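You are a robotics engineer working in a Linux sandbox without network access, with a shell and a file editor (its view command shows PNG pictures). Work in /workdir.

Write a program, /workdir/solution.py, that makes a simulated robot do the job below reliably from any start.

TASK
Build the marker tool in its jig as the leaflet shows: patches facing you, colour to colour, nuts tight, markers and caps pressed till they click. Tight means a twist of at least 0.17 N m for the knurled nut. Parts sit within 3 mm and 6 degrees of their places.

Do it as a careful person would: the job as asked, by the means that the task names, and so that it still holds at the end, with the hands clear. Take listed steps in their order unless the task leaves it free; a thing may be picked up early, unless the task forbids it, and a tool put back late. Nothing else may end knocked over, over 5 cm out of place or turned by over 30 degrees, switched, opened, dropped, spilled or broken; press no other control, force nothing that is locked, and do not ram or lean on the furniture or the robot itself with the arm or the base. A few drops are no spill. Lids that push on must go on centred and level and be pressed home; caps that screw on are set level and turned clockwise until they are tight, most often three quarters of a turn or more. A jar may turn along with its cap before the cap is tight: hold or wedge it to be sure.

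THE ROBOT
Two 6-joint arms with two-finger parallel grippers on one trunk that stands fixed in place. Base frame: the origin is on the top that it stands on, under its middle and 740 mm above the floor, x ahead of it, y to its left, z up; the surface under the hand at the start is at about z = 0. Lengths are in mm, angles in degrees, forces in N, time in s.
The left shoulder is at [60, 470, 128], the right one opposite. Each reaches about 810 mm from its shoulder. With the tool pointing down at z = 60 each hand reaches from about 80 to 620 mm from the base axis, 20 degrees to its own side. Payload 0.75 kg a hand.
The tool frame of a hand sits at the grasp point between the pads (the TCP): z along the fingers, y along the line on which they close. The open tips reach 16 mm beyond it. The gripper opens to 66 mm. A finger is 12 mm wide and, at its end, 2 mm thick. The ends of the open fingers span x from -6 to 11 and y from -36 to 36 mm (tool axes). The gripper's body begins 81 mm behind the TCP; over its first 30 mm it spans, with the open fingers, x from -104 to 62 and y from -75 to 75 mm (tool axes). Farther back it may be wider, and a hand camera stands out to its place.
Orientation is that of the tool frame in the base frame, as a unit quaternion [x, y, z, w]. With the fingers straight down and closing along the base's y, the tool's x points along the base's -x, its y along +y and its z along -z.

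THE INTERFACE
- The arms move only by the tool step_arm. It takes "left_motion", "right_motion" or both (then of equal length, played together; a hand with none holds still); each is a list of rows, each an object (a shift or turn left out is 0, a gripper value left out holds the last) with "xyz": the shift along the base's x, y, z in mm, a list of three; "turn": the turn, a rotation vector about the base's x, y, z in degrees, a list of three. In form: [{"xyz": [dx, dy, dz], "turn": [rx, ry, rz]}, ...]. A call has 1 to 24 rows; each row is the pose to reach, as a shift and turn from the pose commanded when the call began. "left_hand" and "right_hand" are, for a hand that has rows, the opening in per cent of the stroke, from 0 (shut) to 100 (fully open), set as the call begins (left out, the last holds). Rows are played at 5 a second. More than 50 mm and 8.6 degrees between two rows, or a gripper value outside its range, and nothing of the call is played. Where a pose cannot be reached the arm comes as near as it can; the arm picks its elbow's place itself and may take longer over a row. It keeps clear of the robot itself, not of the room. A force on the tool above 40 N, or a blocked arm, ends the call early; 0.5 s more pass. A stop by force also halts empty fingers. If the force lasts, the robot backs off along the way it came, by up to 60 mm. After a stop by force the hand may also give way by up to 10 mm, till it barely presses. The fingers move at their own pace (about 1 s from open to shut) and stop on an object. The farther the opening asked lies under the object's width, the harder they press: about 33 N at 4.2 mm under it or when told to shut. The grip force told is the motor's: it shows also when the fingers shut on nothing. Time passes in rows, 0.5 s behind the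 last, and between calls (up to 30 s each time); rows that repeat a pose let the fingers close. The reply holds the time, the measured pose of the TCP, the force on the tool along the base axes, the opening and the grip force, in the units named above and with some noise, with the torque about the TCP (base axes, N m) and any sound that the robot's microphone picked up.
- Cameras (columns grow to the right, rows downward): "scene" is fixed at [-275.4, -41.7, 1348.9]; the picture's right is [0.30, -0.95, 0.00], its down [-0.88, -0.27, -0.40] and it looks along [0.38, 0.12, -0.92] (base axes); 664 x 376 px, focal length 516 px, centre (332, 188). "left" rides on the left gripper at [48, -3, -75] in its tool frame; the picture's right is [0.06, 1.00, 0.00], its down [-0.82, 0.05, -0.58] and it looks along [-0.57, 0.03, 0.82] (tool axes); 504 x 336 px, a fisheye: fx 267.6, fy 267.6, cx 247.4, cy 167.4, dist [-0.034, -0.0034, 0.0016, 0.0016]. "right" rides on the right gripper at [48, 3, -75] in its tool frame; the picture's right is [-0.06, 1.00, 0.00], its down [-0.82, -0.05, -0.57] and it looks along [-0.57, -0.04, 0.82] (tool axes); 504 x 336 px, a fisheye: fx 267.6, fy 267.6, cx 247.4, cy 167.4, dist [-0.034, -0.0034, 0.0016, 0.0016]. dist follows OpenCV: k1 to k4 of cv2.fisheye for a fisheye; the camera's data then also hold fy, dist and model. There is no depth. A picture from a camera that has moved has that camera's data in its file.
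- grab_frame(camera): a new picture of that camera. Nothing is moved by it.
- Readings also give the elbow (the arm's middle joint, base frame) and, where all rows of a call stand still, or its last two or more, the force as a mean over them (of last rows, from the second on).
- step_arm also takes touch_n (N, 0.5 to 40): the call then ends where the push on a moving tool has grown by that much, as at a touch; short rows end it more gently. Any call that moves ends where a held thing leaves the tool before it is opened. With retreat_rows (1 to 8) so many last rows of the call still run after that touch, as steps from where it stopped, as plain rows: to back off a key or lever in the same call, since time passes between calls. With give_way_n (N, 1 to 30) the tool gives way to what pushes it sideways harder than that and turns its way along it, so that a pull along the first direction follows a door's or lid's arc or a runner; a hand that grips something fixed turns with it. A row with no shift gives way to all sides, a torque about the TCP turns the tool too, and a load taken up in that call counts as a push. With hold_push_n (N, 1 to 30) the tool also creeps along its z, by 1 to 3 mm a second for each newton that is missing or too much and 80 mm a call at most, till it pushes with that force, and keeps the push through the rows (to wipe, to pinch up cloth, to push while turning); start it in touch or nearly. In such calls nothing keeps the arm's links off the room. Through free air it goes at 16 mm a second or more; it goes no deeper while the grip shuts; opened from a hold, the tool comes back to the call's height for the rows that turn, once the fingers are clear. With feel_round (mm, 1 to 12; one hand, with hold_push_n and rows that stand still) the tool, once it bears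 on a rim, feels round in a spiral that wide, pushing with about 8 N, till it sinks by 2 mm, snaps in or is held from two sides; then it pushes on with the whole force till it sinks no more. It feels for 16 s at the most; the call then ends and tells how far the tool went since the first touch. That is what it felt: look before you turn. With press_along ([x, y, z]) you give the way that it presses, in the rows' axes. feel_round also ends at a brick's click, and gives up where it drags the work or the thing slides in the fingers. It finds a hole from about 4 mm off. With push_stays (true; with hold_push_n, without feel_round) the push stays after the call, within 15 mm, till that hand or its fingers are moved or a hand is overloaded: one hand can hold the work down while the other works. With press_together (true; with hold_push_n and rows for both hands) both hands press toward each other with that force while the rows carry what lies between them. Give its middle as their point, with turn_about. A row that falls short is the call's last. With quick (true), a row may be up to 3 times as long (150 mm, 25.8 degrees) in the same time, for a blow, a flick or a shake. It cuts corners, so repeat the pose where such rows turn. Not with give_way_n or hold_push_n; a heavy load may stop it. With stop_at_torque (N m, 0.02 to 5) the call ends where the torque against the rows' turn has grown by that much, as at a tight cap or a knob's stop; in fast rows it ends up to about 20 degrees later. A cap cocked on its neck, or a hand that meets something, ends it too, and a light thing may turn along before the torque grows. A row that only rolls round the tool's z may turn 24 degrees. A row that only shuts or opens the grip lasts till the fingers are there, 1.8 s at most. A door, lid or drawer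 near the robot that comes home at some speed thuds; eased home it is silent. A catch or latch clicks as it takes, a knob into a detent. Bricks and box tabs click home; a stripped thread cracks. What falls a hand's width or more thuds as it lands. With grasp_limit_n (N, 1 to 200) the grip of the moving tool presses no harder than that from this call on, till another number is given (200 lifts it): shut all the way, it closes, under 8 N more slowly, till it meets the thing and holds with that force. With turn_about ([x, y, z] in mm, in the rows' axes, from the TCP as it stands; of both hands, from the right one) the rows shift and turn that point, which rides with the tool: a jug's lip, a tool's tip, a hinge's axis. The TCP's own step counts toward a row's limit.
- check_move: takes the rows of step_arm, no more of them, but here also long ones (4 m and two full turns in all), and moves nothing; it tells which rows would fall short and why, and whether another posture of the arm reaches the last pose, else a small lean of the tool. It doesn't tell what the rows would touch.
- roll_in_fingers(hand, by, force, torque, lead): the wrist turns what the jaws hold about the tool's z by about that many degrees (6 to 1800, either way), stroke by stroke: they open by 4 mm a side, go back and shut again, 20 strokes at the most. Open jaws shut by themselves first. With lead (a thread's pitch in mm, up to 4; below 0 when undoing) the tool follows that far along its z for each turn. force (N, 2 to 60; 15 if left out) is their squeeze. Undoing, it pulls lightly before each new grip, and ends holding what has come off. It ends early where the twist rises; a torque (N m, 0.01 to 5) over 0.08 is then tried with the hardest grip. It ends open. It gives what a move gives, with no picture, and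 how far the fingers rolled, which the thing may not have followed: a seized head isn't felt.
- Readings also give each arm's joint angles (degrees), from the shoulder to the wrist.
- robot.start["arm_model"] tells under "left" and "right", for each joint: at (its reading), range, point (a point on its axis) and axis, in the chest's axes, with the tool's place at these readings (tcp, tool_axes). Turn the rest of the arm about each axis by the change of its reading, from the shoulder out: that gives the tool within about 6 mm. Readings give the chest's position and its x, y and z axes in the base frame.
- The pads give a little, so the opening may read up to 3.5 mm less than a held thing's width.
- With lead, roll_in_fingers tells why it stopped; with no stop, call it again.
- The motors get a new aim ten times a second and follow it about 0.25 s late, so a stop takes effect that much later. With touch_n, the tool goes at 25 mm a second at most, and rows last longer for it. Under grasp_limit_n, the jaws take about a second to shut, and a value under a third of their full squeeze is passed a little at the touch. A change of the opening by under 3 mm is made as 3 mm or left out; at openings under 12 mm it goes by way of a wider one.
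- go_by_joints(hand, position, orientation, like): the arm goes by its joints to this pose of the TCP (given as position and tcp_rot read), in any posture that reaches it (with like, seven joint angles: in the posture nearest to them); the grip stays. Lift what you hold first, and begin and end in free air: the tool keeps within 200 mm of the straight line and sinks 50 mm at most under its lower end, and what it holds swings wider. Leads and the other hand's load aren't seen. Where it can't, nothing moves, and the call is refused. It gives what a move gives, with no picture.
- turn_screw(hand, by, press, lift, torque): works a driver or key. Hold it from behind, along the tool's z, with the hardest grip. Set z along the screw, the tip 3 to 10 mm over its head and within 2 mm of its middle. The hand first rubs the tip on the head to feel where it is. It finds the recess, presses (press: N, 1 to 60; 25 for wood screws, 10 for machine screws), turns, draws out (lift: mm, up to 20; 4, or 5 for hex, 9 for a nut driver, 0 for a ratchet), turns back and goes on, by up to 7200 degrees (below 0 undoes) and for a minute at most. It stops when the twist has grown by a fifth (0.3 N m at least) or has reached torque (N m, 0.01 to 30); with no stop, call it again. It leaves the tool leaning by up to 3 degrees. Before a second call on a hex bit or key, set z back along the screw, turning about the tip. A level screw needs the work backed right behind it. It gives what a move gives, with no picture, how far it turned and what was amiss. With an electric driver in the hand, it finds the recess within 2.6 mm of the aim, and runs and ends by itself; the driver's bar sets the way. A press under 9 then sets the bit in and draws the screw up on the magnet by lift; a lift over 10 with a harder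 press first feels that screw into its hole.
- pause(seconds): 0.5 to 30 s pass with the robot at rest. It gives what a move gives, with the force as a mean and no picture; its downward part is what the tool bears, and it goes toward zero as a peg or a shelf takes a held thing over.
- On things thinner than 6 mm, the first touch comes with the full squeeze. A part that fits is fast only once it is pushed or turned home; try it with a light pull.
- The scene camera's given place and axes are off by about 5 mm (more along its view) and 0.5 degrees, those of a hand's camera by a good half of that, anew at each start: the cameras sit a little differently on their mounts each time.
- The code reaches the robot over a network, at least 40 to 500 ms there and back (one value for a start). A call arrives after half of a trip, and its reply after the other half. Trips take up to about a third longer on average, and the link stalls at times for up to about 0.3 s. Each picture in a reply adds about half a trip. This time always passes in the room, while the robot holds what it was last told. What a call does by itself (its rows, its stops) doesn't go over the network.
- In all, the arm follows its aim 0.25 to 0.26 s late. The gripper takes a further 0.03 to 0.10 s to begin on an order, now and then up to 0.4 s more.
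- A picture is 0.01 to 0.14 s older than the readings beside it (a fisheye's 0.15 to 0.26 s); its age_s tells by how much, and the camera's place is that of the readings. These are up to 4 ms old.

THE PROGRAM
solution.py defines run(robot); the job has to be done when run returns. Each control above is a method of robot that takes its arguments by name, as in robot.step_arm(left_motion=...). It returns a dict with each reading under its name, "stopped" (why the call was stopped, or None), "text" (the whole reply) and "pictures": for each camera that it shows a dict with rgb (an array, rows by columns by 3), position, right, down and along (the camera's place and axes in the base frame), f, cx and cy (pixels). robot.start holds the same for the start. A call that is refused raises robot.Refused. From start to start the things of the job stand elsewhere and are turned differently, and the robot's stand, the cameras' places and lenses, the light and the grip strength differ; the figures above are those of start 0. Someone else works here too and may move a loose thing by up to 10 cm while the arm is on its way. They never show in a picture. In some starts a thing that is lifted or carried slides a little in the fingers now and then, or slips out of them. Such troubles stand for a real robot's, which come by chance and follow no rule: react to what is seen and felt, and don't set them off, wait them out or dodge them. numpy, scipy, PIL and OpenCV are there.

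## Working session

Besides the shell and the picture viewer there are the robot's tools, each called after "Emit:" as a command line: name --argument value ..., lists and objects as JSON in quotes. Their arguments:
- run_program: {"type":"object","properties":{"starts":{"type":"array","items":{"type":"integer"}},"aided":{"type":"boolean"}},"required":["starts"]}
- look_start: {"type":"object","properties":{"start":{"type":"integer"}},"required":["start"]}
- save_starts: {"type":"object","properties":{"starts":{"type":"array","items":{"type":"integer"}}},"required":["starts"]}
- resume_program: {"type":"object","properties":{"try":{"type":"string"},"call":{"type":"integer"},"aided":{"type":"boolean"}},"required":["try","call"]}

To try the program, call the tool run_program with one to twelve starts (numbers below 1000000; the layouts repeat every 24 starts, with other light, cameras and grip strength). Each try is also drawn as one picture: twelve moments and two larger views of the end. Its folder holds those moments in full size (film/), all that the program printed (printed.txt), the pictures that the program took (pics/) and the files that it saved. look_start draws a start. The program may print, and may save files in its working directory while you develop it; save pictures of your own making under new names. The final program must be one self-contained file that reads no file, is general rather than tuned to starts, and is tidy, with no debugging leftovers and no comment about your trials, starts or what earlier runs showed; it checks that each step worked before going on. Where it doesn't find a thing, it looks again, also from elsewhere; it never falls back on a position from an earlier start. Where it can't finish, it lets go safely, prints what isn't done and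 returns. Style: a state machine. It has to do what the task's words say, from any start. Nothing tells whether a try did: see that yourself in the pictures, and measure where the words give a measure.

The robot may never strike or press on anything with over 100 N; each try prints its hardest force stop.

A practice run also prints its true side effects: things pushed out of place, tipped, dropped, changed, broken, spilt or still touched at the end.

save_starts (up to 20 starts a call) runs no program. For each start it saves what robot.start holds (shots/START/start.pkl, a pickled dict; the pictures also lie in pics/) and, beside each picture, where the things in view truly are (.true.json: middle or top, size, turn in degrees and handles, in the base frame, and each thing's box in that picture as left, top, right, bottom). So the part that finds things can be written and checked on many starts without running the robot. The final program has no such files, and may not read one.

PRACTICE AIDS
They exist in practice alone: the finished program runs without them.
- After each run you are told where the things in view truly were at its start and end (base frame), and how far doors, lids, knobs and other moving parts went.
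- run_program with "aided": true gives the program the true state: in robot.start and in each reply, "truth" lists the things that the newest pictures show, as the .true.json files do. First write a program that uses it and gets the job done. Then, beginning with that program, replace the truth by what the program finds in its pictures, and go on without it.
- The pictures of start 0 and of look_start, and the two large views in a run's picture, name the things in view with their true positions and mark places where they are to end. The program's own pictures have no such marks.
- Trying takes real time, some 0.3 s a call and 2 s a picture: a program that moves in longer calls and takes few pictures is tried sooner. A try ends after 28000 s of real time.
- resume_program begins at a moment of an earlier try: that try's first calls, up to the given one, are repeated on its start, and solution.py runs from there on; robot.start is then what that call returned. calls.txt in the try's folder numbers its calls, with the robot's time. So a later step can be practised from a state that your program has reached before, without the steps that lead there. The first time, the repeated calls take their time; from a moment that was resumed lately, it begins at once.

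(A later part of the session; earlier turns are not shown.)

```bash
cd /workdir; cat src/h_find.py
```

```text
# ------------------------------------------------------------ finding things

BENCH = (0.0, 620.0, -290.0, 660.0)


class Chart:
    """A grid over a part of the bench, onto which the views are laid at a chosen height."""

    def __init__(self, views, bounds=BENCH, step=2.0):
        self.views, self.step = views, step
        self.xy = np.stack(np.meshgrid(np.arange(*bounds[:2], step), np.arange(*bounds[2:], step), indexing="ij"), -1)
        self.fields = {}

    def points(self, z):
        return np.dstack([self.xy, z + np.zeros(self.xy.shape[:2])])

    def laid(self, z, others=()):
        """For each view, its pixel under each cell, and how much it counts there."""
        points = self.points(z)
        for view in self.views:
            weight = np.clip((560 - np.linalg.norm(points - view.eye, axis=-1)) / 260, 0, 1)
            uv = np.zeros(self.xy.shape, np.float32)
            uv[weight > 0], seen = in_sight(view, points[weight > 0], others)
            weight[weight > 0] *= seen
            yield view, uv, weight.astype(np.float32)

    def edges(self, z):
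        """The edges at a height, as vectors of twice their direction."""
        if z not in self.fields:
            total, count = 0.0, 0.7
            for view, uv, weight in self.laid(z):
                image = np.log(cv2.GaussianBlur(sample(view.rgb, uv).astype(np.float32), (0, 0), 0.7) + 12)
                gx, gy = (cv2.Sobel(image, -1, *order) / 8 for order in ((0, 1), (1, 0)))
                field = np.dstack([(gx * gx - gy * gy).sum(2), 2 * (gx * gy).sum(2)])
                weight = cv2.erode(weight, np.ones((5, 5)))
                total += field * (weight / (np.hypot(field[..., 0], field[..., 1]) + 0.004))[..., None]
                count += weight
            self.fields[z] = cv2.GaussianBlur(total / count[..., None], (0, 0), 0.8)
        return self.fields[z]

    def peaks(self, score, count, apart):
        """The cells of the best scores that lie some way apart."""
        score, found = score.copy(), []
        for _ in range(count):
            cell = np.unravel_index(score.argmax(), score.shape)
            found.append(cell)
            score[np.linalg.norm(self.xy - self.xy[cell], axis=-1) < apart] = -np.inf
        return found

    def likely_poses(self, shape, base, levels, yaws, count=3):
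        """Upright poses at which a shape's level edges best match those of the chart."""
        half, scores = int(shape.radius / self.step + norm(shape.middle[:2]) / self.step) + 2, []
        for yaw in yaws:
            score = 0.0
            for level in levels:
                edges = shape.edges[(np.abs(shape.edges[:, 2] - level) < 0.1) & (np.abs(shape.edges[:, 5]) < 0.1)]
                at = np.rint(edges[:, :3] @ about(2, yaw).T / self.step).astype(int) + half
                twice = 2 * (np.arctan2(edges[:, 4], edges[:, 3]) + math.radians(yaw + 90))
                for k, part in enumerate((np.cos(twice), np.sin(twice))):
                    kernel = np.zeros((2 * half + 1,) * 2, np.float32)
                    np.add.at(kernel, (at[:, 0], at[:, 1]), part)
                    score += cv2.filter2D(self.edges(base + level)[..., k], -1, kernel, borderType=cv2.BORDER_CONSTANT)
            scores.append(score)
        best = np.argmax(scores, axis=0)
        return [flat_pose(*self.xy[c], base, yaws[best[c]]) for c in self.peaks(np.max(scores, axis=0), count, 25)]


def nearest_views(views, point, count=7, others=()):
    """The closest views that have a point in sight."""
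    around = point + np.array([(0, 0, 0), (25, 0, 0), (-25, 0, 0), (0, 25, 0), (0, -25, 0)])
    seeing = [v for v in views if norm(v.eye - point) < 520 and in_sight(v, around, others)[1].sum() > 1]
    return sorted(seeing, key=lambda v: norm(v.eye - point))[:count]


LEVELS = {"jig": (10, 84.5), "marker rack": (8.5, 40.5), "plate rack": (8,), "housing": (80,), "plate": (10,)}


def find_big(kind, chart, others, bases=(0.0,), yaws=range(0, 360, 4)):
    """The best pose of an upright thing with straight edges, and the share of its edges found."""
    shape, fits = SHAPES[kind], []
    for base in bases:
        for T in chart.likely_poses(shape, base, LEVELS[kind], yaws):
            views = nearest_views(chart.views, place(T, shape.middle))
            for turned in (T, T @ flat_pose(0, 0, 0, 180)) if kind in ("housing", "plate rack") else (T,):
                turned = shifted(turned, place(T, shape.middle) - place(turned, shape.middle))
                fits.append(fit_edges(shape, turned, views, (4, 4, 4, 1, 1, 3), others))
    return max(fits, key=lambda fit: fit[1])


# Colours are log(R / G), log(B / G), counted from a neutral grey.
HUES = {"orange": (0.64, -0.77), "purple": (0.44, 0.9), "teal": (-1.0, 0.05)}
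MAT_COLOUR = np.array([-0.18, 0.15])


def chroma(view):
    if "chroma" not in view.cache:
        light = np.log(cv2.GaussianBlur(view.rgb.astype(np.float32), (0, 0), 0.8) + 3)
        view.cache["chroma"] = light[..., ::2] - light[..., 1:2]
    return view.cache["chroma"] - view.arm.cast


def balance_colours(arm, views):
    """Takes a camera's colour cast from the mat, which fills most of the bench."""
    points, arm.cast = Chart([], (80, 460, -200, 560), 12).points(0).reshape(-1, 3), np.zeros(2, np.float32)
    seen = [sample(chroma(v), uv[ok]) for v in views if v.arm is arm for uv, ok in [in_sight(v, points)]]
    arm.cast = (np.median(np.vstack(seen), axis=0) - MAT_COLOUR).astype(np.float32)


def evidence(view, colour):
    """From 0 to 1, how much each pixel looks like a colour or, with none, like a spring's thin wire."""
    if ("evidence", colour) not in view.cache:
        if colour:
            a, b = HUES[colour]
            along, off = chroma(view) @ np.float32((a, b)), np.abs(chroma(view) @ np.float32((-b, a)))
            value = (along - 1.1 * np.maximum(off - 0.08, 0) - 0.22) / 0.2
        else:
            smooth = cv2.GaussianBlur(view.rgb, (0, 0), 0.8).astype(np.float32)
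            plain = cv2.GaussianBlur(cv2.medianBlur(view.rgb, 9), (0, 0), 0.8).astype(np.float32)
            fine = cv2.GaussianBlur(np.linalg.norm(smooth - plain, axis=2), (0, 0), 0.8)
            value = np.maximum(fine / np.median(fine[open_mask(view) > 0]) - 1.3, 0) / 4
            value = cv2.morphologyEx(value, cv2.MORPH_CLOSE, cv2.getStructuringElement(cv2.MORPH_ELLIPSE, (5, 5)))
        view.cache["evidence", colour] = np.clip(value, 0, 1 if colour else 9).astype(np.float32)
    return view.cache["evidence", colour]


def own_evidence(view, thing, colour):
    """A mask of the pixels where a known thing itself shows a colour or fine lines."""
    mask = np.zeros(view.rgb.shape[:2], np.uint8)
    if thing.kind == "housing" or thing.kind in ROUND and colour in (None, thing.colour):
        points = patch(BORES[COLOURS.index(colour)])[:, :3] if colour and thing.kind == "housing" else thing.shape.rims
        hull = cv2.convexHull(view.project(place(thing.T, points)).astype(np.int32))
        cv2.polylines(cv2.fillConvexPoly(mask, hull, 1), [hull], True, 1, 5)
    elif colour is None:
        for u, v in edge_samples(view, thing.shape, thing.T, spacing=2)[1]:
            cv2.circle(mask, (round(u), round(v)), 3, 1, -1)
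    return mask > 0


def unexplained(view, colour, others):
    """The pixels where the known things give no evidence of their own."""
    mask = open_mask(view) > 0
    for thing in others:
        if thing.kind in SHAPES and angle_between(thing.middle - view.eye, view.T[:3, 2]) < 85:
            key = "own", thing.kind, thing.T.tobytes(), colour
            if key not in view.cache:
                view.cache[key] = np.nonzero(own_evidence(view, thing, colour))
            mask[view.cache[key]] = False
    return mask.astype(np.float32)


BORE_RINGS = np.array([ring(z, 8)[::3, :3] for z in (0, 30)])


class Blob:
    """The evidence for a small part round one place, against which its outline is tried."""

    def __init__(self, views, colour, others, point, size):
        self.layers = []
        for view in views:
            far = norm(point - view.eye)
            grid = np.stack(np.meshgrid(np.arange(0, 504, 4), np.arange(0, 336, 4)), -1) + 1.5
            off = np.linalg.norm(grid - view.project(point), axis=-1)
            near = off < 1.3 * size * view.f / far + 6
            seen = near.astype(np.float32)
            seen[near] = in_sight(view, view.eye + view.rays(grid[near]) * (far - 16), others)[1]
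            seen = (cv2.resize(seen, view.rgb.shape[1::-1]) > 0.7) * unexplained(view, colour, others)
            value = evidence(view, colour)
            if colour is None:
                core = cv2.resize((off < 11 * view.f / far).astype(np.float32), view.rgb.shape[1::-1]) * seen > 0.5
                value = np.minimum(value / max(np.percentile(value[core], 40), 0.5), 1) if core.any() else value
            both = np.dstack([((2.6 if colour else 2) * value - 1) * seen, seen]) * (far / view.f) ** 2
            self.layers.append((view, np.cumsum(both, axis=1, dtype=np.float32)))

    def score(self, shape, T):
        hollow = self.measure(place(T, BORE_RINGS), True) if shape.clear else (0, 0)
        return self.measure(place(T, shape.rims))[0] - hollow[0]

    def measure(self, points, through=False):
        """The evidence inside the points' outline (or through two rings), less that against, and the area seen."""
        total = np.zeros(2)
        for view, sums in self.layers:
            uv = view.project(points).astype(np.float32)
            if through:
                area, uv = cv2.intersectConvexConvex(*map(cv2.convexHull, uv))
                if area < 4:
                    continue
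            hull = cv2.convexHull(uv)[:, 0]
            hull = np.vstack([hull, hull[:1]])
            run = np.r_[0, np.cumsum(np.hypot(*np.diff(hull, axis=0).T))]
            at = np.linspace(0, run[-1], 161)
            u, v = np.interp(at, run, hull[:, 0]), np.interp(at, run, hull[:, 1])
            total += (v[2::2] - v[:-2:2]) @ sample(sums, np.c_[np.clip(u[1::2] - 0.5, 0, 503), v[1::2]])
        return total

    def climb(self, shape, T, moves, scales=(3, 1.5, 0.7)):
        """Moves a pose by the given twists while its score grows."""
        best = self.score(shape, T)
        for scale in scales:
            for _ in range(5):
                before = best
                for move in np.vstack([moves, -moves]):
                    new = twisted(T, scale * move, place(T, shape.middle))
                    score = self.score(shape, new)
                    if score > best:
                        T, best = new, score
                if best == before:
                    break
        return T, best

    def contrast(self, shape, T):
        """How much more evidence there is inside the outline than round it, from 0 to about 1."""
        points = place(T, shape.rims)
        middle = place(T, shape.middle)
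        inner, outer = self.measure(points), self.measure(points + 9 * unit(points - middle))
        around = (outer[0] - inner[0] - 50) / (outer[1] - inner[1] + 100)
        if shape.clear:
            inner -= self.measure(place(T, BORE_RINGS), True)
        return (min(inner[0] / (inner[1] + 100), 1) - around) / 2


def support(things, xy):
    """The height of what a small part would rest on."""
    points = np.concatenate([xy, np.full(np.shape(xy)[:-1] + (1,), 4.0)], -1)
    height = np.zeros(points.shape[:-1])
    for thing in things:
        if thing.kind in ("jig", "marker rack", "plate rack"):
            height = np.where(thing.distance(points) < 1, thing.shape.boxes[0, 2, 1], height)
    return height


def is_lying(T):
    return abs(T[2, 2]) < 0.7


def lying_pose(shape, point, yaw):
    """A round part lying on a point with its z axis along a heading."""
    R = np.c_[-EZ, heading(yaw + 90), heading(yaw)]
    return pose(point + EZ * shape.rounds[:, 4].max() - R @ shape.middle, R)


SLIDES, SPIN = np.eye(6)[:2], np.eye(6)[5:] * 3


def refit(thing, views, others, slack=3.0):
    """A resting part's pose as the views show it, and how sure it is that it is there (above 0.4: it is)."""
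    shape, T, lying = thing.shape, thing.T, is_lying(thing.T)
    under = support(others, (thing.middle + np.outer((-1, 0, 1), thing.axis) * (shape.radius + 4))[:, :2])
    level = thing.kind in ROUND and (not lying or np.ptp(under) == 0 and thing.kind != "nut")
    if level and lying:
        T = lying_pose(shape, np.r_[thing.middle[:2], under[1]], azimuth(thing.axis))
    if thing.kind == "spring":
        blob = Blob(views, None, others, thing.middle, 45)
        T, _ = blob.climb(shape, T, np.vstack([SLIDES, SPIN]) if lying else SLIDES, (2, 1, 0.4))
        return T, blob.contrast(shape, T)
    tilt, rise = 0.5 if level else 4.0, 0.25 if thing.kind == "nut" else 0.7
    T, share = fit_edges(shape, T, views, (slack, slack, rise, tilt, tilt, slack), others, (6, 4, 3, 2, 1.5, 1, 1))
    if thing.kind == "nut":
        return T, min(share * 1.3, nut_likeness(T, views, others))
    return T, min(share * 1.3, 1.5 * colour_shown(thing, T, views, others) if thing.colour else 1)


def held_part(view, thing, hold, point):
    """A thing's pose in the hand, where it may have slid down or turned about a point, and how sure that is."""
    if thing.kind == "spring":
        return held_spring(view, hold)

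    def fit(slid, spread, reaches):
        T = shifted(view.tool @ hold, -slid * EZ)
        return fit_edges(thing.shape, T, [view], spread, (), reaches, view.tool[:3, :3], point)

    def merit(fit):
        shift = place(fit[0], point) - place(view.tool @ hold, point)
        return fit[1] + 0.08 * (fit is fits[0]) - 0.015 * norm(shift[:2]) - 0.04 * max(shift[2], 0)

    fits = [fit(0, (0.4, 0.4, 0.5, 1, 0.6, 1), (4, 3, 2, 1.5, 1, 1))]
    fits += [fit(slid, (1.5, 0.4, 1.5, 1, 4, 1), (8, 5, 3, 2, 1.5, 1, 1)) for slid in (0, 4, 9)]
    T, share = max(fits, key=merit)
    return inverse(view.tool) @ T, share


def held_spring(view, hold):
    """Shifts a helix sideways onto the wire, which is warmer in colour than what lies behind it."""
    rgb, wire = cv2.GaussianBlur(view.rgb.astype(np.float32), (0, 0), 0.9), spring_wire()
    red, blue = np.exp(-view.arm.cast)
    warmth = rgb @ np.float32((red, 0.15, -blue)) / (cv2.GaussianBlur(rgb[..., 1], (0, 0), 8) + 10)
    moved = lambda x: hold @ pose((x[0], x[1], 0))

    def misfit(x):
        uv, seen = in_sight(view, place(view.tool @ moved(x), wire @ about(2, 20 * x[2])))
        aside = 1.8 * unit(np.gradient(uv, axis=0)[:, ::-1] * (1, -1))
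        ridge = np.array([2, -1, -1]) @ sample(warmth, [uv, uv + aside, uv - aside])
        return 0.025 * norm(x[:2]) ** 2 - 30 * (np.clip(ridge, -0.12, 0.12) * seen).mean()

    starts = sorted(np.array(list(itertools.product(np.arange(-1.5, 2, 0.5), (0,), range(18)))), key=misfit)
    simplex = np.vstack([np.zeros(3), 0.4 * np.eye(3)])
    best = min((minimize(misfit, x, method="Nelder-Mead", options={"initial_simplex": x + simplex, "maxfev": 100})
                for x in starts[:4]), key=lambda fit: fit.fun)
    return moved(best.x), -best.fun


def anchor_pose(thing, T, views, others):
    """The pose of a thing that takes a part, from views along one line that have it near T.

    A marker's tip has play, and shows so nearly from the side that its distance can't be told from its height.
    """
    axes, tip = about(2, azimuth(thing.middle - views[-1].eye)), thing.kind == "marker"
    spread = (0.2, 1.5, 1.5) if tip else (0.7, 0.7, 0.5)
    shifts = [(0, 0), (0, -2.2), (0, 2.2)] if tip else [(0, 0)] + [1.5 * heading(a)[:2] for a in range(0, 360, 60)]
    fits = [fit_edges(thing.shape, shifted(T, axes[:, :2] @ shift), views, (*spread, 0.1, 0.1, 0.2), others, axes=axes)
            for shift in shifts]
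    found, share = max(fits, key=lambda fit: fit[1] - 0.015 * norm((fit[0][:3, 3] - T[:3, 3]) @ axes / spread) ** 2)
    print("  anchor", (found[:3, 3] - T[:3, 3]) @ axes, round(share, 2))  # DEV
    if tip:
        found[2, 3] = T[2, 3]
    return found if share > 0.2 else T


def seated_pose(thing, views, others):
    """The pose of a part that is in its place or stands proud of it, and the share of its edges found."""
    spread = (0.5, 0.5, 3, 0.4, 0.4, 0.4) if thing.kind in ROUND else (2, 2, 3, 2, 2, 2)
    fits = [fit_edges(thing.shape, shifted(thing.T, up * EZ), views, spread, others, (6, 4, 3, 2, 1.5, 1, 1))
            for up in (0, 5, 10, 16)]
    return max(fits, key=lambda fit: fit[1] + 0.05 * (fit is fits[0]))


def glints_in(mouth, view):
    """Whether a spring's wire shows in the mouth of a bore."""
    uv, seen = in_sight(view, place(mouth, np.vstack([ring(0, r)[:, :3] for r in np.linspace(1, 8, 6)])))
    return seen.mean() > 0.6 and np.percentile(sample(evidence(view, None), uv[seen]), 95) > 1.2


def best_reading(views, kinds, colour, others, point):
    """The part, standing or lying, that best explains the views round a point, and how sure that is."""
    if "nut" in kinds:
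        return fallen_nut(views, others, point)
    blob, tried = Blob(views, colour, others, point + 12 * EZ, 70), []
    for kind in kinds:
        shape = SHAPES[kind]
        lying = [lying_pose(shape, point, yaw) for yaw in range(0, 180 if len(shape.rounds) == 1 else 360, 15)]
        for T, moves in ((pose(point), SLIDES), (max(lying, key=lambda T: blob.score(shape, T)), [*SLIDES, *SPIN])):
            T, score = blob.climb(shape, T, np.array(moves), (4, 2, 1))
            tried.append([Thing(kind, shape, T, colour), blob.contrast(shape, T), score])
    most = max(score for _, _, score in tried)
    for reading in tried:
        if colour and reading[1] > 0.4 and reading[2] > 0.6 * most:
            reading[0].T, reading[1] = refit(reading[0], views, others)
        elif colour:
            reading[1] = 0.0
    return max(tried, key=lambda reading: max(reading[1], 0) * reading[2])[:2]


def find_blobs(chart, kinds, colour, others, count):
    """Things of some kinds where a colour, or wire, stands out; each with its contrast, the best first."""
    floor = support(others, chart.xy)
    total, weights = 0.0, 0.0
    for view, uv, weight in chart.laid(floor + 10, others):
        weight = weight * sample(unexplained(view, colour, others), uv, cv2.INTER_NEAREST)
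        spread = lambda image: cv2.GaussianBlur(image, (0, 0), (3 if colour else 5) / chart.step)
        total = total + spread(sample(np.minimum(evidence(view, colour), 1), uv) * weight)
        weights = weights + spread(weight)
    score = total / (weights + 0.5) * (np.min([t.distance(chart.points(floor + 10)) for t in others], axis=0) > 4)
    found = []
    for cell in chart.peaks(score, count, 20):
        point = np.r_[chart.xy[cell], floor[cell]]
        if score[cell] > 0.2 and all(thing.distance(point + 10 * EZ) > 6 for thing, _ in found):
            thing, contrast = best_reading(nearest_views(chart.views, point + 10 * EZ, 6, others), kinds, colour, others, point)
            if all(norm(thing.middle - other.middle) > 14 for other, _ in found):
                found.append((thing, contrast))
    return sorted(found, key=lambda reading: -reading[1])


def nut_likeness(T, views, others):
    """Near 1 where the views show a grey disc with a dark hole in it."""
    values = []
    for view in views:
        facing = unit(view.eye - T[:3, 3]) @ T[:3, 2]
        z, r = (16, 7.5) if facing > 0 else (0, 5.5)
        uv, seen = in_sight(view, place(T, np.vstack([ring(z, 1.2)[:, :3], ring(z, r)[::4, :3]])), others)
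        if seen.all() and abs(facing) > 0.3:
            light, tint = sample(view.rgb, uv).mean(1), np.median(sample(chroma(view), uv[12:]), axis=0)
            hole = np.clip(3 * (1 - np.percentile(light[:12], 25) / np.percentile(light[12:], 20)), 0, 1)
            values.append(hole * (is_lying(T) or norm(tint) < 0.15))
    return sum(values) / (len(values) + 0.3)


def fallen_nut(views, others, point):
    """The nut, on its edge or upside down, that best explains the views round a point, and how sure that is."""
    shape = SHAPES["nut"]
    poses = [lying_pose(shape, point, yaw) for yaw in range(0, 360, 20)] + [pose(point + 16 * EZ, about(0, 180))]
    T, _ = max((fit_edges(shape, T, views, (5, 5, 0.5, 1, 1, 8), others, (8, 6, 4, 3, 2, 1)) for T in poses), key=lambda fit: fit[1])
    nut = Thing("nut", shape, T)
    nut.T, sure = refit(nut, views, others)
    return nut, sure


def find_nuts(chart, others):
    """Nuts standing on the bench or on a base, each with how likely it is, the best first."""
    shape, found = SHAPES["nut"], []
    for base in (0.0, 10.0):
        for T in chart.likely_poses(shape, base, (16,), (0,), 12):
            if abs(support(others, T[:2, 3]) - base) < 3 and min(t.distance(place(T, (0, 0, 12))) for t in others) > 4:
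                views = nearest_views(chart.views, T[:3, 3], 6, others)
                T, share = fit_edges(shape, T, views, (3, 3, 1.5, 0.1, 0.1, 0.1), others, (3, 2, 1.5, 1))
                found.append((Thing("nut", shape, T), nut_likeness(T, views, others) * min(share / 0.4, 1)))
    return sorted(found, key=lambda reading: -reading[1])


def patches_match(T, views, others):
    """How well the housing's patches show where they would be at the pose T."""
    points, total = place(T, [(x, -17.5, 64) for x in BORES]), 0.0
    for view in views:
        uv, seen = in_sight(view, points, [*others, Thing("housing", SHAPES["housing"], T)], -0.3)
        total += seen @ [2 * sample(evidence(view, colour), at[None])[0] - 1 for colour, at in zip(COLOURS, uv)]
    return total


def find_leaflet(bench, points, views, others):
    """The leaflet leans back behind the jig; its print gives most of the scene's points."""
    points = place(inverse(bench), points)
    x, y, z = points[(points[:, 0] > 200) & (points[:, 2] > 5) & (np.abs(points[:, 1]) < 240)].T
    A, usual = np.c_[np.ones(len(x)), y, z], np.array([248, 0, 0.58])
    plane, firm = usual, np.diag([0.01, 400, 25])
    for scale in (20, 10, 5, 3, 2, 2):
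        weighted = A.T / (1 + ((x - A @ plane) / scale) ** 2) ** 2
        plane = np.linalg.solve(weighted @ A + firm, weighted @ x + firm @ usual)
    R = about(2, -math.degrees(math.atan(plane[1]))) @ about(1, math.degrees(math.atan(plane[2])))
    sheet, T = Shape([(0, 1, -210, 210, 0, 297)]), bench @ pose((plane[0], 0, 0), R)
    views = sorted(views, key=lambda view: -len(edge_samples(view, sheet, T)[0]))[:6]
    T, _ = max((fit_edges(sheet, T @ pose((0, side, 0)), views, (1, 8, 4, 0.3, 0.3, 0.3), others, (5, 3, 1.5), T[:3, :3])
                for side in range(-40, 41, 10)), key=lambda fit: fit[1])
    return Thing("leaflet", Shape([(0, 160, -216, 216, 0, 305), (-12, 0, -216, 216, -14, 8)]), T)


def open_end_lead(thing, views, others):
    """Above 0 where the hole of a cap or plunger shows, dark in a lighter rim, at the end at which its pose has it."""
    lead = 0.0
    for view in views:
        T, _ = refit(thing, [view], others)
        eye = place(inverse(T), view.eye)
        on_top = eye[2] > thing.shape.middle[2]
        end = on_top * thing.shape.rounds[:, 3].max() * EZ
        facing, up = unit(eye - end)[2] * (1 if on_top else -1), unit(eye * (1, 1, 0))
        face = place(T, end + np.arange(-1, 1.1)[:, None, None] * up + np.arange(-7, 7.1, 0.2)[:, None] * np.cross(EZ, up))
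        uv, seen = in_sight(view, face.reshape(-1, 3), others)
        if facing > 0.2 and seen.all():
            light = np.log(sample(cv2.GaussianBlur(view.rgb, (0, 0), 0.6), uv).max(1) + 3.0).reshape(face.shape[:2])
            rim = np.maximum(light[:, :13], light[:, -13:]).min()
            hollow = min(rim - np.percentile(light[:, 15:-15], 15) - 0.36, 0.5)
            lead += facing * (hollow if on_top != (thing.kind == "cap") else -hollow)
    return lead


def end_for_end(thing):
    return thing.T @ twisted(pose(), np.r_[0, 0, 0, 180, 0, 0], thing.shape.middle)


def colour_shown(thing, T, views, others):
    """The share of a round part's coloured body that shows its colour, were it at the pose T."""
    z0, z1, r = max(thing.shape.rounds[:, 2:], key=lambda step: step[1] - step[0])
    points, total, count = np.linspace(z0 + 4, z1 - 4, 12)[:, None] * EZ, 0.0, 0.2
    for view in nearest_views(views, place(T, points[-1]), 6, others):
        toward = unit(place(inverse(T), view.eye) - points[-1]) * (1, 1, 0)
        uv, seen = in_sight(view, place(T, points + 0.8 * r * unit(toward)), others, 3.0)
        total += toward @ toward * sample(evidence(view, thing.colour), uv[seen]).sum()
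        count += toward @ toward * seen.sum()
    return total / count
```

```bash
cd /workdir; cat src/i_grasp.py src/f_parts.py src/d_shapes.py
```

```text
# ----------------------------------------------------------- planning grasps

PAD_MIDDLE, FINGER_END = 2.7, 16.0
HOVER = 42.0
LEFT_SHOULDER = Linkage("left").shoulder
# For each kind: its width in the fingers, the height of the grasp and that of the fingertips
# when the tool is upright, and how far it is lifted to come free.
GRIPS = {"housing": (34, 68, 59, 30), "plate": (34, 5.5, 1.8, 35), "spring": (20.4, 22, 17.5, 40),
         "plunger": (18, 43, 37, 40), "nut": (23.2, 11, 6, 40), "marker": (11.4, 58, 50, 48), "cap": (15.2, 31, 24, 45)}
LEANS = {"housing": (0, 15, -15, 30, -30), "plate": (0, 8, -8), "nut": (0,),
         "marker": (0, 15, 25, 35, 45, 55, 65, 75)}
USUAL_LEANS = (0, 12, -12, 22, -22, 32, -32, 45, -45, 55, -55, 65, -65)


class Grasp:
    """A thing's pose in the hand, its width there, the point between the pads, and a cost."""

    def __init__(self, R, point, pad, width, cost):
        self.hold, self.point, self.width, self.cost = inverse(pose(point - R @ pad, R)), point, width, cost


def grasps_of(thing, tilt, cramped):
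    """The ways to hold a thing. One that is only ferried, to rest at a tilt, may be held at any slant or by its ends."""
    width, height, tips, _ = GRIPS[thing.kind]
    lying, awkward = is_lying(thing.T), tilt is not None and thing.kind in ROUND
    length = 2 * thing.shape.middle[2]

    def pad(slant, edge):
        deep, slant = height - tips, math.radians(abs(slant))
        if lying:
            deep = min(deep, (thing.shape.rounds[0, 4] - 1.4 - 5.5 * math.sin(slant)) / max(math.cos(slant), 0.1))
        return np.array([PAD_MIDDLE + edge, 0, FINGER_END - deep])

    places = [(height, 0, 0)]
    if awkward and thing.kind != "nut":
        places += [(z, 0, 5 + abs(z / length - 0.5) * 15) for z in length * np.array([0.08, 0.3, 0.92])] if lying else [
            (height, edge, 8) for edge in (-3.5, 3.5)]
    leans = range(-140, 141, 5 if cramped else 10) if awkward else LEANS.get(thing.kind, USUAL_LEANS)
    best_lean = (angle_between(thing.axis, EZ) + tilt) / 2 if awkward else 0
    for (z, edge, extra), lean, look in itertools.product(places, leans, (0,) if thing.kind in ROUND else (0, 180)):
        if not lying or abs(lean) > 33:
            cost = extra + ((abs(lean) - best_lean) / 22) ** 2 + 3 * (lean < -20 and tilt is None)
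            yield Grasp(tool_turn(look, lean), z * EZ, pad(90 - abs(lean), edge), width, cost)
    if awkward and lying and thing.kind in ("spring", "plunger", "cap"):
        for edge, slant, side in itertools.product((0, -3.5, 3.5), (0, 12, -12, 22, -22, 32, -32, 42, -42), (1, -1)):
            R = about(2, slant) @ np.c_[-side * EY, -side * EZ, EX]
            cost = 2 + 6 * (edge != 0) + (slant / 22) ** 2
            yield Grasp(R, thing.shape.middle, pad(slant, edge), np.ptp(thing.shape.rims[:, 2]), cost)


def spins_of(thing, T):
    """The poses that are as good as T, by the thing's symmetry."""
    if thing.kind not in ROUND:
        return [T @ flat_pose(0, 0, 0, a) for a in ((0, 180) if thing.kind == "plate" else (0,))]
    if is_lying(T):
        level = unit(np.cross(EZ, T[:3, 2]))
        return [pose(T[:3, 3], np.c_[np.cross(y, T[:3, 2]), y, T[:3, 2]]) for y in (level, -level)]
    return [T @ flat_pose(0, 0, 0, a) for a in range(0, 360, 15)]


def sources_of(thing):
    """The equal poses at which a thing may be taken."""
    sources = spins_of(thing, thing.T)
    if thing.kind == "spring" and is_lying(thing.T):
        sources += spins_of(thing, end_for_end(thing))
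    return sources


def reachable(arm, T):
    """The joint readings for a pose in the usual posture, or None."""
    return next((q for q in arm.solutions(T, 6) if q[4] > 14 and q[2] > 30), None)


def strain(q):
    return (abs(q[5]) / 150) ** 4 + (q[3] / 45) ** 2 + (max(55 - q[2], 0) / 15) ** 2 + (max(40 - q[4], 0) / 20) ** 2


def crowding(room, arm, q, width, thing):
    """A cost for how close the hand comes to other things; infinite where it would touch."""
    balls = body_balls(arm, q, width)
    fingers, floor = balls[:, 3] == 0, support(room.standing(), balls[:, :2])
    if (balls[:, 2] - floor).min() < -1:
        return math.inf
    balls[:, 2] = np.maximum(balls[:, 2], floor + 3)
    gaps = room.gaps(balls, [thing])
    finger_gap = gaps[fingers].min()
    body_gap = min(gaps[~fingers].min(), (balls[~fingers, 2] - balls[~fingers, 3]).min(), guard_gap(arm, q, width))
    if finger_gap < (-0.9 if room.cramped else 0.8) or body_gap < (0.3 if room.cramped else 3):
        return math.inf
    return 6 / (finger_gap + 1) + 25 / (body_gap + 2)


def backed(T, distance):
    return T @ pose((0, 0, -distance))


def best_approach(room, arm, thing, poses, grasp, rise, bound=math.inf):
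    """Of a thing's equal poses, the one best worked at with a grasp: (cost, pose, opening), or None."""
    best, options = None, []
    for T in poses:
        tool = T @ inverse(grasp.hold)
        qs = [reachable(arm, at) for at in (tool, backed(tool, HOVER), shifted(tool, rise * EZ))]
        if all(q is not None and np.abs(q - qs[0]).max() < 60 for q in qs):
            failures = sum(norm(twist_between(tool, other)) < 15 for other in room.shunned)
            options.append((max(strain(q) for q in qs) + 6 * failures, T, qs))
    for cost, T, qs in sorted(options, key=lambda option: option[0]):
        eye, point = arm.camera(qs[1])[:3, 3], place(T, [grasp.point])
        screens = [t for t in room.standing(thing) if t.kind in ROUND and t.distance(point)[0] > 8]
        if cost < bound and not any(t.hides(eye, point, 4)[0] for t in screens):
            for spare in (20, 12, 7):
                width, total = min(grasp.width + spare, 66), cost + 14 / spare
                for q, share in zip(qs, (1, 0.2, 0.2)):
                    if total < bound:
                        total += share * crowding(room, arm, q, width, thing)
                if total < bound:
                    best, bound = (total, T, width), total
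    return best


class Plan:
    """How an arm takes a thing (at one of its equal poses) and where it puts it."""

    def __init__(self, cost, arm, grasp, source, opening, target, release):
        self.cost, self.arm, self.grasp = cost, arm, grasp
        self.source, self.opening, self.target, self.release = source, opening, target, release


def takes_of(room, arm, thing, tilt=None):
    """The good ways to take a thing, the best first: (cost, grasp, pose, opening)."""
    takes, bound = [], math.inf
    for grasp in sorted(grasps_of(thing, tilt, room.cramped), key=lambda grasp: grasp.cost):
        take = grasp.cost < bound and best_approach(room, arm, thing, sources_of(thing), grasp, GRIPS[thing.kind][3])
        if take:
            takes.append((grasp.cost + take[0], grasp, *take[1:]))
            bound = bound if tilt is None else min(bound, takes[-1][0] + 5)
    return sorted(takes, key=lambda take: take[0])


def plan_move(room, arm, thing, takes, target, rise):
    """The best plan to bring a thing to a target from a height above it, or None."""
    best, bound = None, math.inf
    for cost, grasp, source, opening in takes:
        put = cost + 1 < bound and best_approach(room, arm, thing, spins_of(thing, target), grasp, rise, bound - cost)
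        if put:
            bound = cost + put[0]
            best = Plan(bound, arm, grasp, source, opening, *put[1:])
    return best


def plan_fit(room, arm, thing, goal, rise):
    return plan_move(room, arm, thing, takes_of(room, arm, thing), goal, rise)


def free_spots(room, thing, arm):
    """Free places on the bench where an arm may set a thing down for the left one, the best first."""
    points = Chart([], (120, 440, -80, 460), 20).points(10).reshape(-1, 3)
    gaps = np.min([t.distance(points) for t in room.standing(thing)], axis=0) - thing.shape.radius
    reach = lambda shoulder: np.linalg.norm((points - shoulder)[:, :2], axis=1)
    cost = 900 / np.clip(gaps, 1e-3, 70) + sum(np.maximum(np.abs(reach(shoulder) - 360) - 110, 0) ** 2 / 400
                                               for shoulder in (arm.shoulder, LEFT_SHOULDER))
    spots = []
    for i in np.argsort(cost):
        if cost[i] < 110 and all(norm(points[i, :2] - spot[:2]) > 35 for spot in spots):
            spots.append(points[i] * (1, 1, 0))
    return spots[:8]


def resting_tilts(thing):
    """How a ferried thing may be set down. A fallen nut is stood up, a quarter of a turn at a time."""
    if thing.kind == "nut" and is_lying(thing.T):
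        return 0, 90
    return (90,) if thing.axis[2] < 0.7 or thing.kind in ("cap", "marker") else (0,)


def resting_poses(thing, spot, tilt):
    if tilt:
        return [lying_pose(thing.shape, spot, yaw) for yaw in range(0, 360, 45)]
    return [flat_pose(*spot, yaw) for yaw in ((0,) if thing.kind in ROUND else range(0, 360, 45))]


def plan_aside(room, arm, left, thing, goal, rise, tilt):
    """A plan to set a thing down on the bench, from where the left arm can bring it on; or None."""
    takes, was = takes_of(room, arm, thing, tilt), thing.T
    for spot in free_spots(room, thing, arm) if takes else ():
        options = []
        for thing.T in resting_poses(thing, spot, tilt):
            if thing.kind == "nut" and tilt:
                onward = plan_move(room, left, thing, takes_of(room, left, thing, 0), pose(spot), 50)
            else:
                onward = plan_fit(room, left, thing, goal, rise)
            if onward is not None:
                options.append((onward.cost, thing.T))
        thing.T = was
        for _, T in sorted(options, key=lambda option: option[0]):
            plan = plan_move(room, arm, thing, takes, T, 50)
            if plan is not None:
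                return plan
    return None


def viewpoint(room, arm, point, look, far, skip, slant):
    """Joint readings from which the camera sees a point well, about along a heading; or None."""
    options = []
    for swing, lean, more in itertools.product((0, 25, -25, 55, -55), (5, -12, 22, 40), (0, 45, 100)):
        options.append((abs(swing) / 30 + abs(lean - slant) / 25 + more / 35, look + swing, lean, far + more))
    for _, toward, lean, distance in sorted(options):
        R = tool_turn(toward, lean)
        eye = point - distance * R @ arm.mount[:3, :3] @ unit([0, -0.26, 1])
        at = eye - R @ arm.true_mount()[:3, 3]
        q = reachable(arm, pose(at, R))
        if q is not None and norm(at - arm.shoulder) > 140 and room.clearance(arm, q, 66) > 10:
            if not any(t.hides(eye, point[None], 4)[0] for t in room.standing(*skip)):
                return q
    return None


# --------------------------------------------------------------------- parts

COLOURS = ("orange", "purple", "teal")
ROUND = ("spring", "plunger", "nut", "marker", "cap")
BORES, STUDS = (-30.0, 0.0, 30.0), (-66.0, 66.0)
HOUSING_TOP, PLATE_TOP, SEAT = 80.0, 90.0, 10.0


def jig_shape():
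    boxes = [(-109.5, 109.5, -44, 44, 0, 10)]
    for side in (-1, 1):
        span = lambda a, b: sorted((side * a, side * b))
        boxes += [(*span(56, 85), -23.8, 23.8, 10, 74.7), (*span(78.3, 85), -23.8, 23.8, 74.7, 84.5),
                  (*span(56, 78.3), -23.8, -17.4, 74.7, 84.5), (*span(56, 78.3), 17.4, 23.8, 74.7, 84.5)]
    return Shape(boxes, marks=[ring(10, 4.7, x, y) for x in (-98, 98) for y in (-33, 33)])


def spring_wire():
    turns = np.linspace(0, 7.5, 240)
    z = np.interp(turns, (0, 0.9, 6.6, 7.5), (0.7, 1.9, 28.1, 29.3))
    return np.c_[9.5 * np.cos(2 * np.pi * turns), 9.5 * np.sin(2 * np.pi * turns), z]


def patch(x):
    return outline(*[(x + dx, -17, z) for dx, z in ((-11.4, 51.3), (11.4, 51.3), (11.4, 75.7), (-11.4, 75.7))])


SHAPES = {
    "jig": jig_shape(),
    "marker rack": Shape([(-85, 85, -85, 25, 0, 8.5), (-75, 75, -16, 16, 8.5, 40.5)],
                         [(x, -62, 8.5, 23.5, 4.9) for x in (-52, 0, 52)]),
    "plate rack": Shape([(-90, 90, -90.5, 28.6, 0, 8), (-49, -42, -23, 23, 8, 16), (42, 49, -23, 23, 8, 16)],
                        [(x, -62.6, 8, 20.3, 6.4) for x in (-55, 0, 55)]),
    "housing": Shape([(-78, 78, -17, 17, 64.7, 80), (-46.5, 46.5, -17, 17, 8.3, 64.7)],
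                     [(0, 0, 0, 3, 30)] + [(x, 0, 80, 98, 2.3) for x in STUDS],
                     [ring(80, 11.25, x) for x in BORES] + [patch(x) for x in BORES]),
    "plate": Shape([(-78, 78, -17, 17, 0, 10)], (),
                   [ring(10, 10.2, x) for x in BORES] + [ring(10, 3.5, x) for x in STUDS]),
    "spring": turned_shape((0, 30, 10.2), clear=True),
    "plunger": turned_shape((2, 34.5, 10.95), (34.5, 50, 9), marks=[ring(50, 6.1)]),
    "nut": turned_shape((5.8, 14.05, 11.8), (14.05, 16, 11), (0, 5.8, 7), smooth=True, marks=[
        ring(*circle) for circle in ((0, 3.15), (0, 7), (5.8, 11.8), (14.05, 11.8), (16, 11), (16, 3.15))]),
    "marker": turned_shape((0, 20, 5), (20, 82.3, 5.7), (82.3, 84.6, 6.85), (84.6, 100, 5.2), (100, 105.6, 4.6),
                           (105.6, 114.7, 3), (114.7, 119, 1.7), (119, 122, 1.1), smooth=True, marks=[
        ring(*circle) for circle in ((0, 5), (84.6, 6.85), (84.6, 5.2), (105.6, 4.3), (114.7, 1.8))]),
    "cap": turned_shape((0, 47, 7.4), (47, 49.1, 6.6), marks=[ring(0, 7.35), ring(0, 5.9), ring(49.1, 6.6)], smooth=True),
}


# -------------------------------------------------------------------- shapes

EDGE_STEP = 1.0


def stroke(a, b):
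    """Points and directions along a straight edge."""
    a, b = np.array(a, float), np.array(b, float)
    count = max(1, round(norm(b - a) / EDGE_STEP))
    return np.c_[a + (b - a) * ((np.arange(count) + 0.5) / count)[:, None], np.tile(unit(b - a), (count, 1))]


def ring(z, r, x=0.0, y=0.0):
    a = np.linspace(0, 2 * np.pi, max(12, round(2 * np.pi * r / EDGE_STEP)), endpoint=False)
    return np.c_[x + r * np.cos(a), y + r * np.sin(a), z + 0 * a, -np.sin(a), np.cos(a), 0 * a]


def outline(*corners):
    return np.vstack([stroke(a, b) for a, b in zip(corners, corners[1:] + corners[:1])])


def box_edges(x0, x1, y0, y1, z0, z1):
    corners = [(x0, y0), (x1, y0), (x1, y1), (x0, y1)]
    return np.vstack([outline(*[(x, y, z) for x, y in corners]) for z in (z0, z1)]
                     + [stroke((x, y, z0), (x, y, z1)) for x, y in corners])


class Shape:
    """Boxes (x0, x1, y0, y1, z0, z1), cylinders (x, y, z0, z1, r) and further edges marked on them.

    A smooth shape shows no edges but the marked ones; a clear one hides nothing.
    """

    def __init__(self, boxes=(), rounds=(), marks=(), smooth=False, clear=False):
        self.boxes = np.array(boxes, float).reshape(-1, 3, 2)
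        self.rounds = np.array(rounds, float).reshape(-1, 5)
        self.clear = clear
        edges = [box_edges(*b) for b in boxes] + [ring(z, r, x, y) for x, y, z0, z1, r in rounds for z in (z0, z1)]
        edges = np.vstack(edges)
        side = unit(np.cross(edges[:, 3:], np.where(np.abs(edges[:, 5:]) > 0.5, EX, EZ)))
        up = np.cross(edges[:, 3:], side)
        inside = sum(self.distance(edges[:, :3] + 0.2 * (a * side + b * up)) < 0 for a in (-1, 1) for b in (-1, 1))
        self.edges = np.vstack([edges[(inside % 2 == 1) & (not smooth)]] + list(marks))
        self.middle = (edges[:, :3].min(0) + edges[:, :3].max(0)) / 2
        self.radius = np.linalg.norm(edges[:, :3] - self.middle, axis=1).max()
        self.hull = edges[inside < 4][::5, :3]
        self.rims = edges[::3, :3]

    def distance(self, points):
        """Signed distance of points from the solid."""
        p, parts = points[..., None, :], []
        if len(self.boxes):
            out = np.maximum(self.boxes[..., 0] - p, p - self.boxes[..., 1])
            parts.append(np.sqrt((np.maximum(out, 0) ** 2).sum(-1)) + np.minimum(out.max(-1), 0))
        if len(self.rounds):
            x, y, z0, z1, r = self.rounds.T
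            a, b = np.hypot(p[..., 0] - x, p[..., 1] - y) - r, np.maximum(z0 - p[..., 2], p[..., 2] - z1)
            parts.append(np.hypot(np.maximum(a, 0), np.maximum(b, 0)) + np.minimum(np.maximum(a, b), 0))
        return np.concatenate(parts, -1).min(-1)

    def hides(self, eye, points, margin=-0.3):
        """Whether the solid, grown by a margin, stands between an eye and each point."""
        hidden = np.zeros(len(points), bool)
        if self.clear:
            return hidden
        d = (points - eye + 1e-7)[:, None]
        if len(self.boxes):
            a, b = (self.boxes[..., 0] - margin - eye) / d, (self.boxes[..., 1] + margin - eye) / d
            first, last = np.minimum(a, b).max(-1), np.maximum(a, b).min(-1)
            hidden |= ((first < last) & (first < 1) & (last > 0)).any(1)
        if len(self.rounds):
            x, y, z0, z1, r = self.rounds.T
            ex, ey, dx, dy, dz = eye[0] - x, eye[1] - y, d[..., 0], d[..., 1], d[..., 2]
            dd = dx * dx + dy * dy
            mid = -(ex * dx + ey * dy) / dd
            half = np.sqrt(np.maximum(mid * mid - (ex * ex + ey * ey - (r + margin) ** 2) / dd, 0))
            a, b = (z0 - margin - eye[2]) / dz, (z1 + margin - eye[2]) / dz
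            first, last = np.maximum(mid - half, np.minimum(a, b)), np.minimum(mid + half, np.maximum(a, b))
            hidden |= ((first < last) & (first < 1) & (last > 0)).any(1)
        return hidden

    def seen_edges(self, eye, stride=1):
        """The edges and the outlines of the cylinders that an eye can see."""
        edges = [self.edges]
        for x, y, z0, z1, r in self.rounds:
            far, toward = math.hypot(eye[0] - x, eye[1] - y), math.atan2(eye[1] - y, eye[0] - x)
            for a in (toward + math.acos(r / far), toward - math.acos(r / far)) if far > 1.5 * r else ():
                edges.append(stroke(*[(x + r * math.cos(a), y + r * math.sin(a), z) for z in (z0, z1)]))
        edges = np.vstack(edges)[::stride]
        return edges[~self.hides(eye, edges[:, :3])]


def turned_shape(*steps, **looks):
    """A part turned about its z axis, from steps (z0, z1, r)."""
    return Shape(rounds=[(0, 0, *step) for step in steps], **looks)


class Thing:
    def __init__(self, kind, shape, T=None, colour=None):
        self.kind, self.shape, self.T, self.colour = kind, shape, T, colour

    def __str__(self):
        return f"{self.colour} {self.kind}" if self.colour else self.kind

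    @property
    def middle(self):
        return place(self.T, self.shape.middle)

    @property
    def axis(self):
        return self.T[:3, 2]

    def distance(self, points):
        return self.shape.distance(place(inverse(self.T), points))

    def hides(self, eye, points, margin=1.0):
        back = inverse(self.T)
        return self.shape.hides(place(back, eye), place(back, points), margin)


# The hand, in the tool's axes. A finger's sections: z, x from, x to, inner face, outer face.
FINGER = np.array([[16, -2.5, 9, 0, 2], [-30, -20, 21, 1.5, 22], [-55, -30, 30, 3, 24], [-80, -22, 22, 3, 24]])
HAND_BALLS = np.array([(x, y, -94, 19) for x in (-18, 12) for y in range(-60, 61, 20)]
                      + [(50, 0, -79, 14), (-86, 0, -108, 29), (-66, 0, -110, 29), (0, 0, -125, 34),
                         (0, -22, -160, 40), (0, 22, -160, 40), (0, 0, -200, 48)], float)


def finger_points(width, heights, across=(0, 0.5, 1)):
    """Points on both fingers' faces."""
    x0, x1, inner, outer = (np.interp(-np.asarray(heights), -FINGER[:, 0], FINGER[:, k]) for k in (1, 2, 3, 4))
    return np.array([np.vstack([np.c_[x0 + t * (x1 - x0), side * (width / 2 + face), heights]
                                for t in across for face in (inner, outer)]) for side in (-1, 1)])
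```

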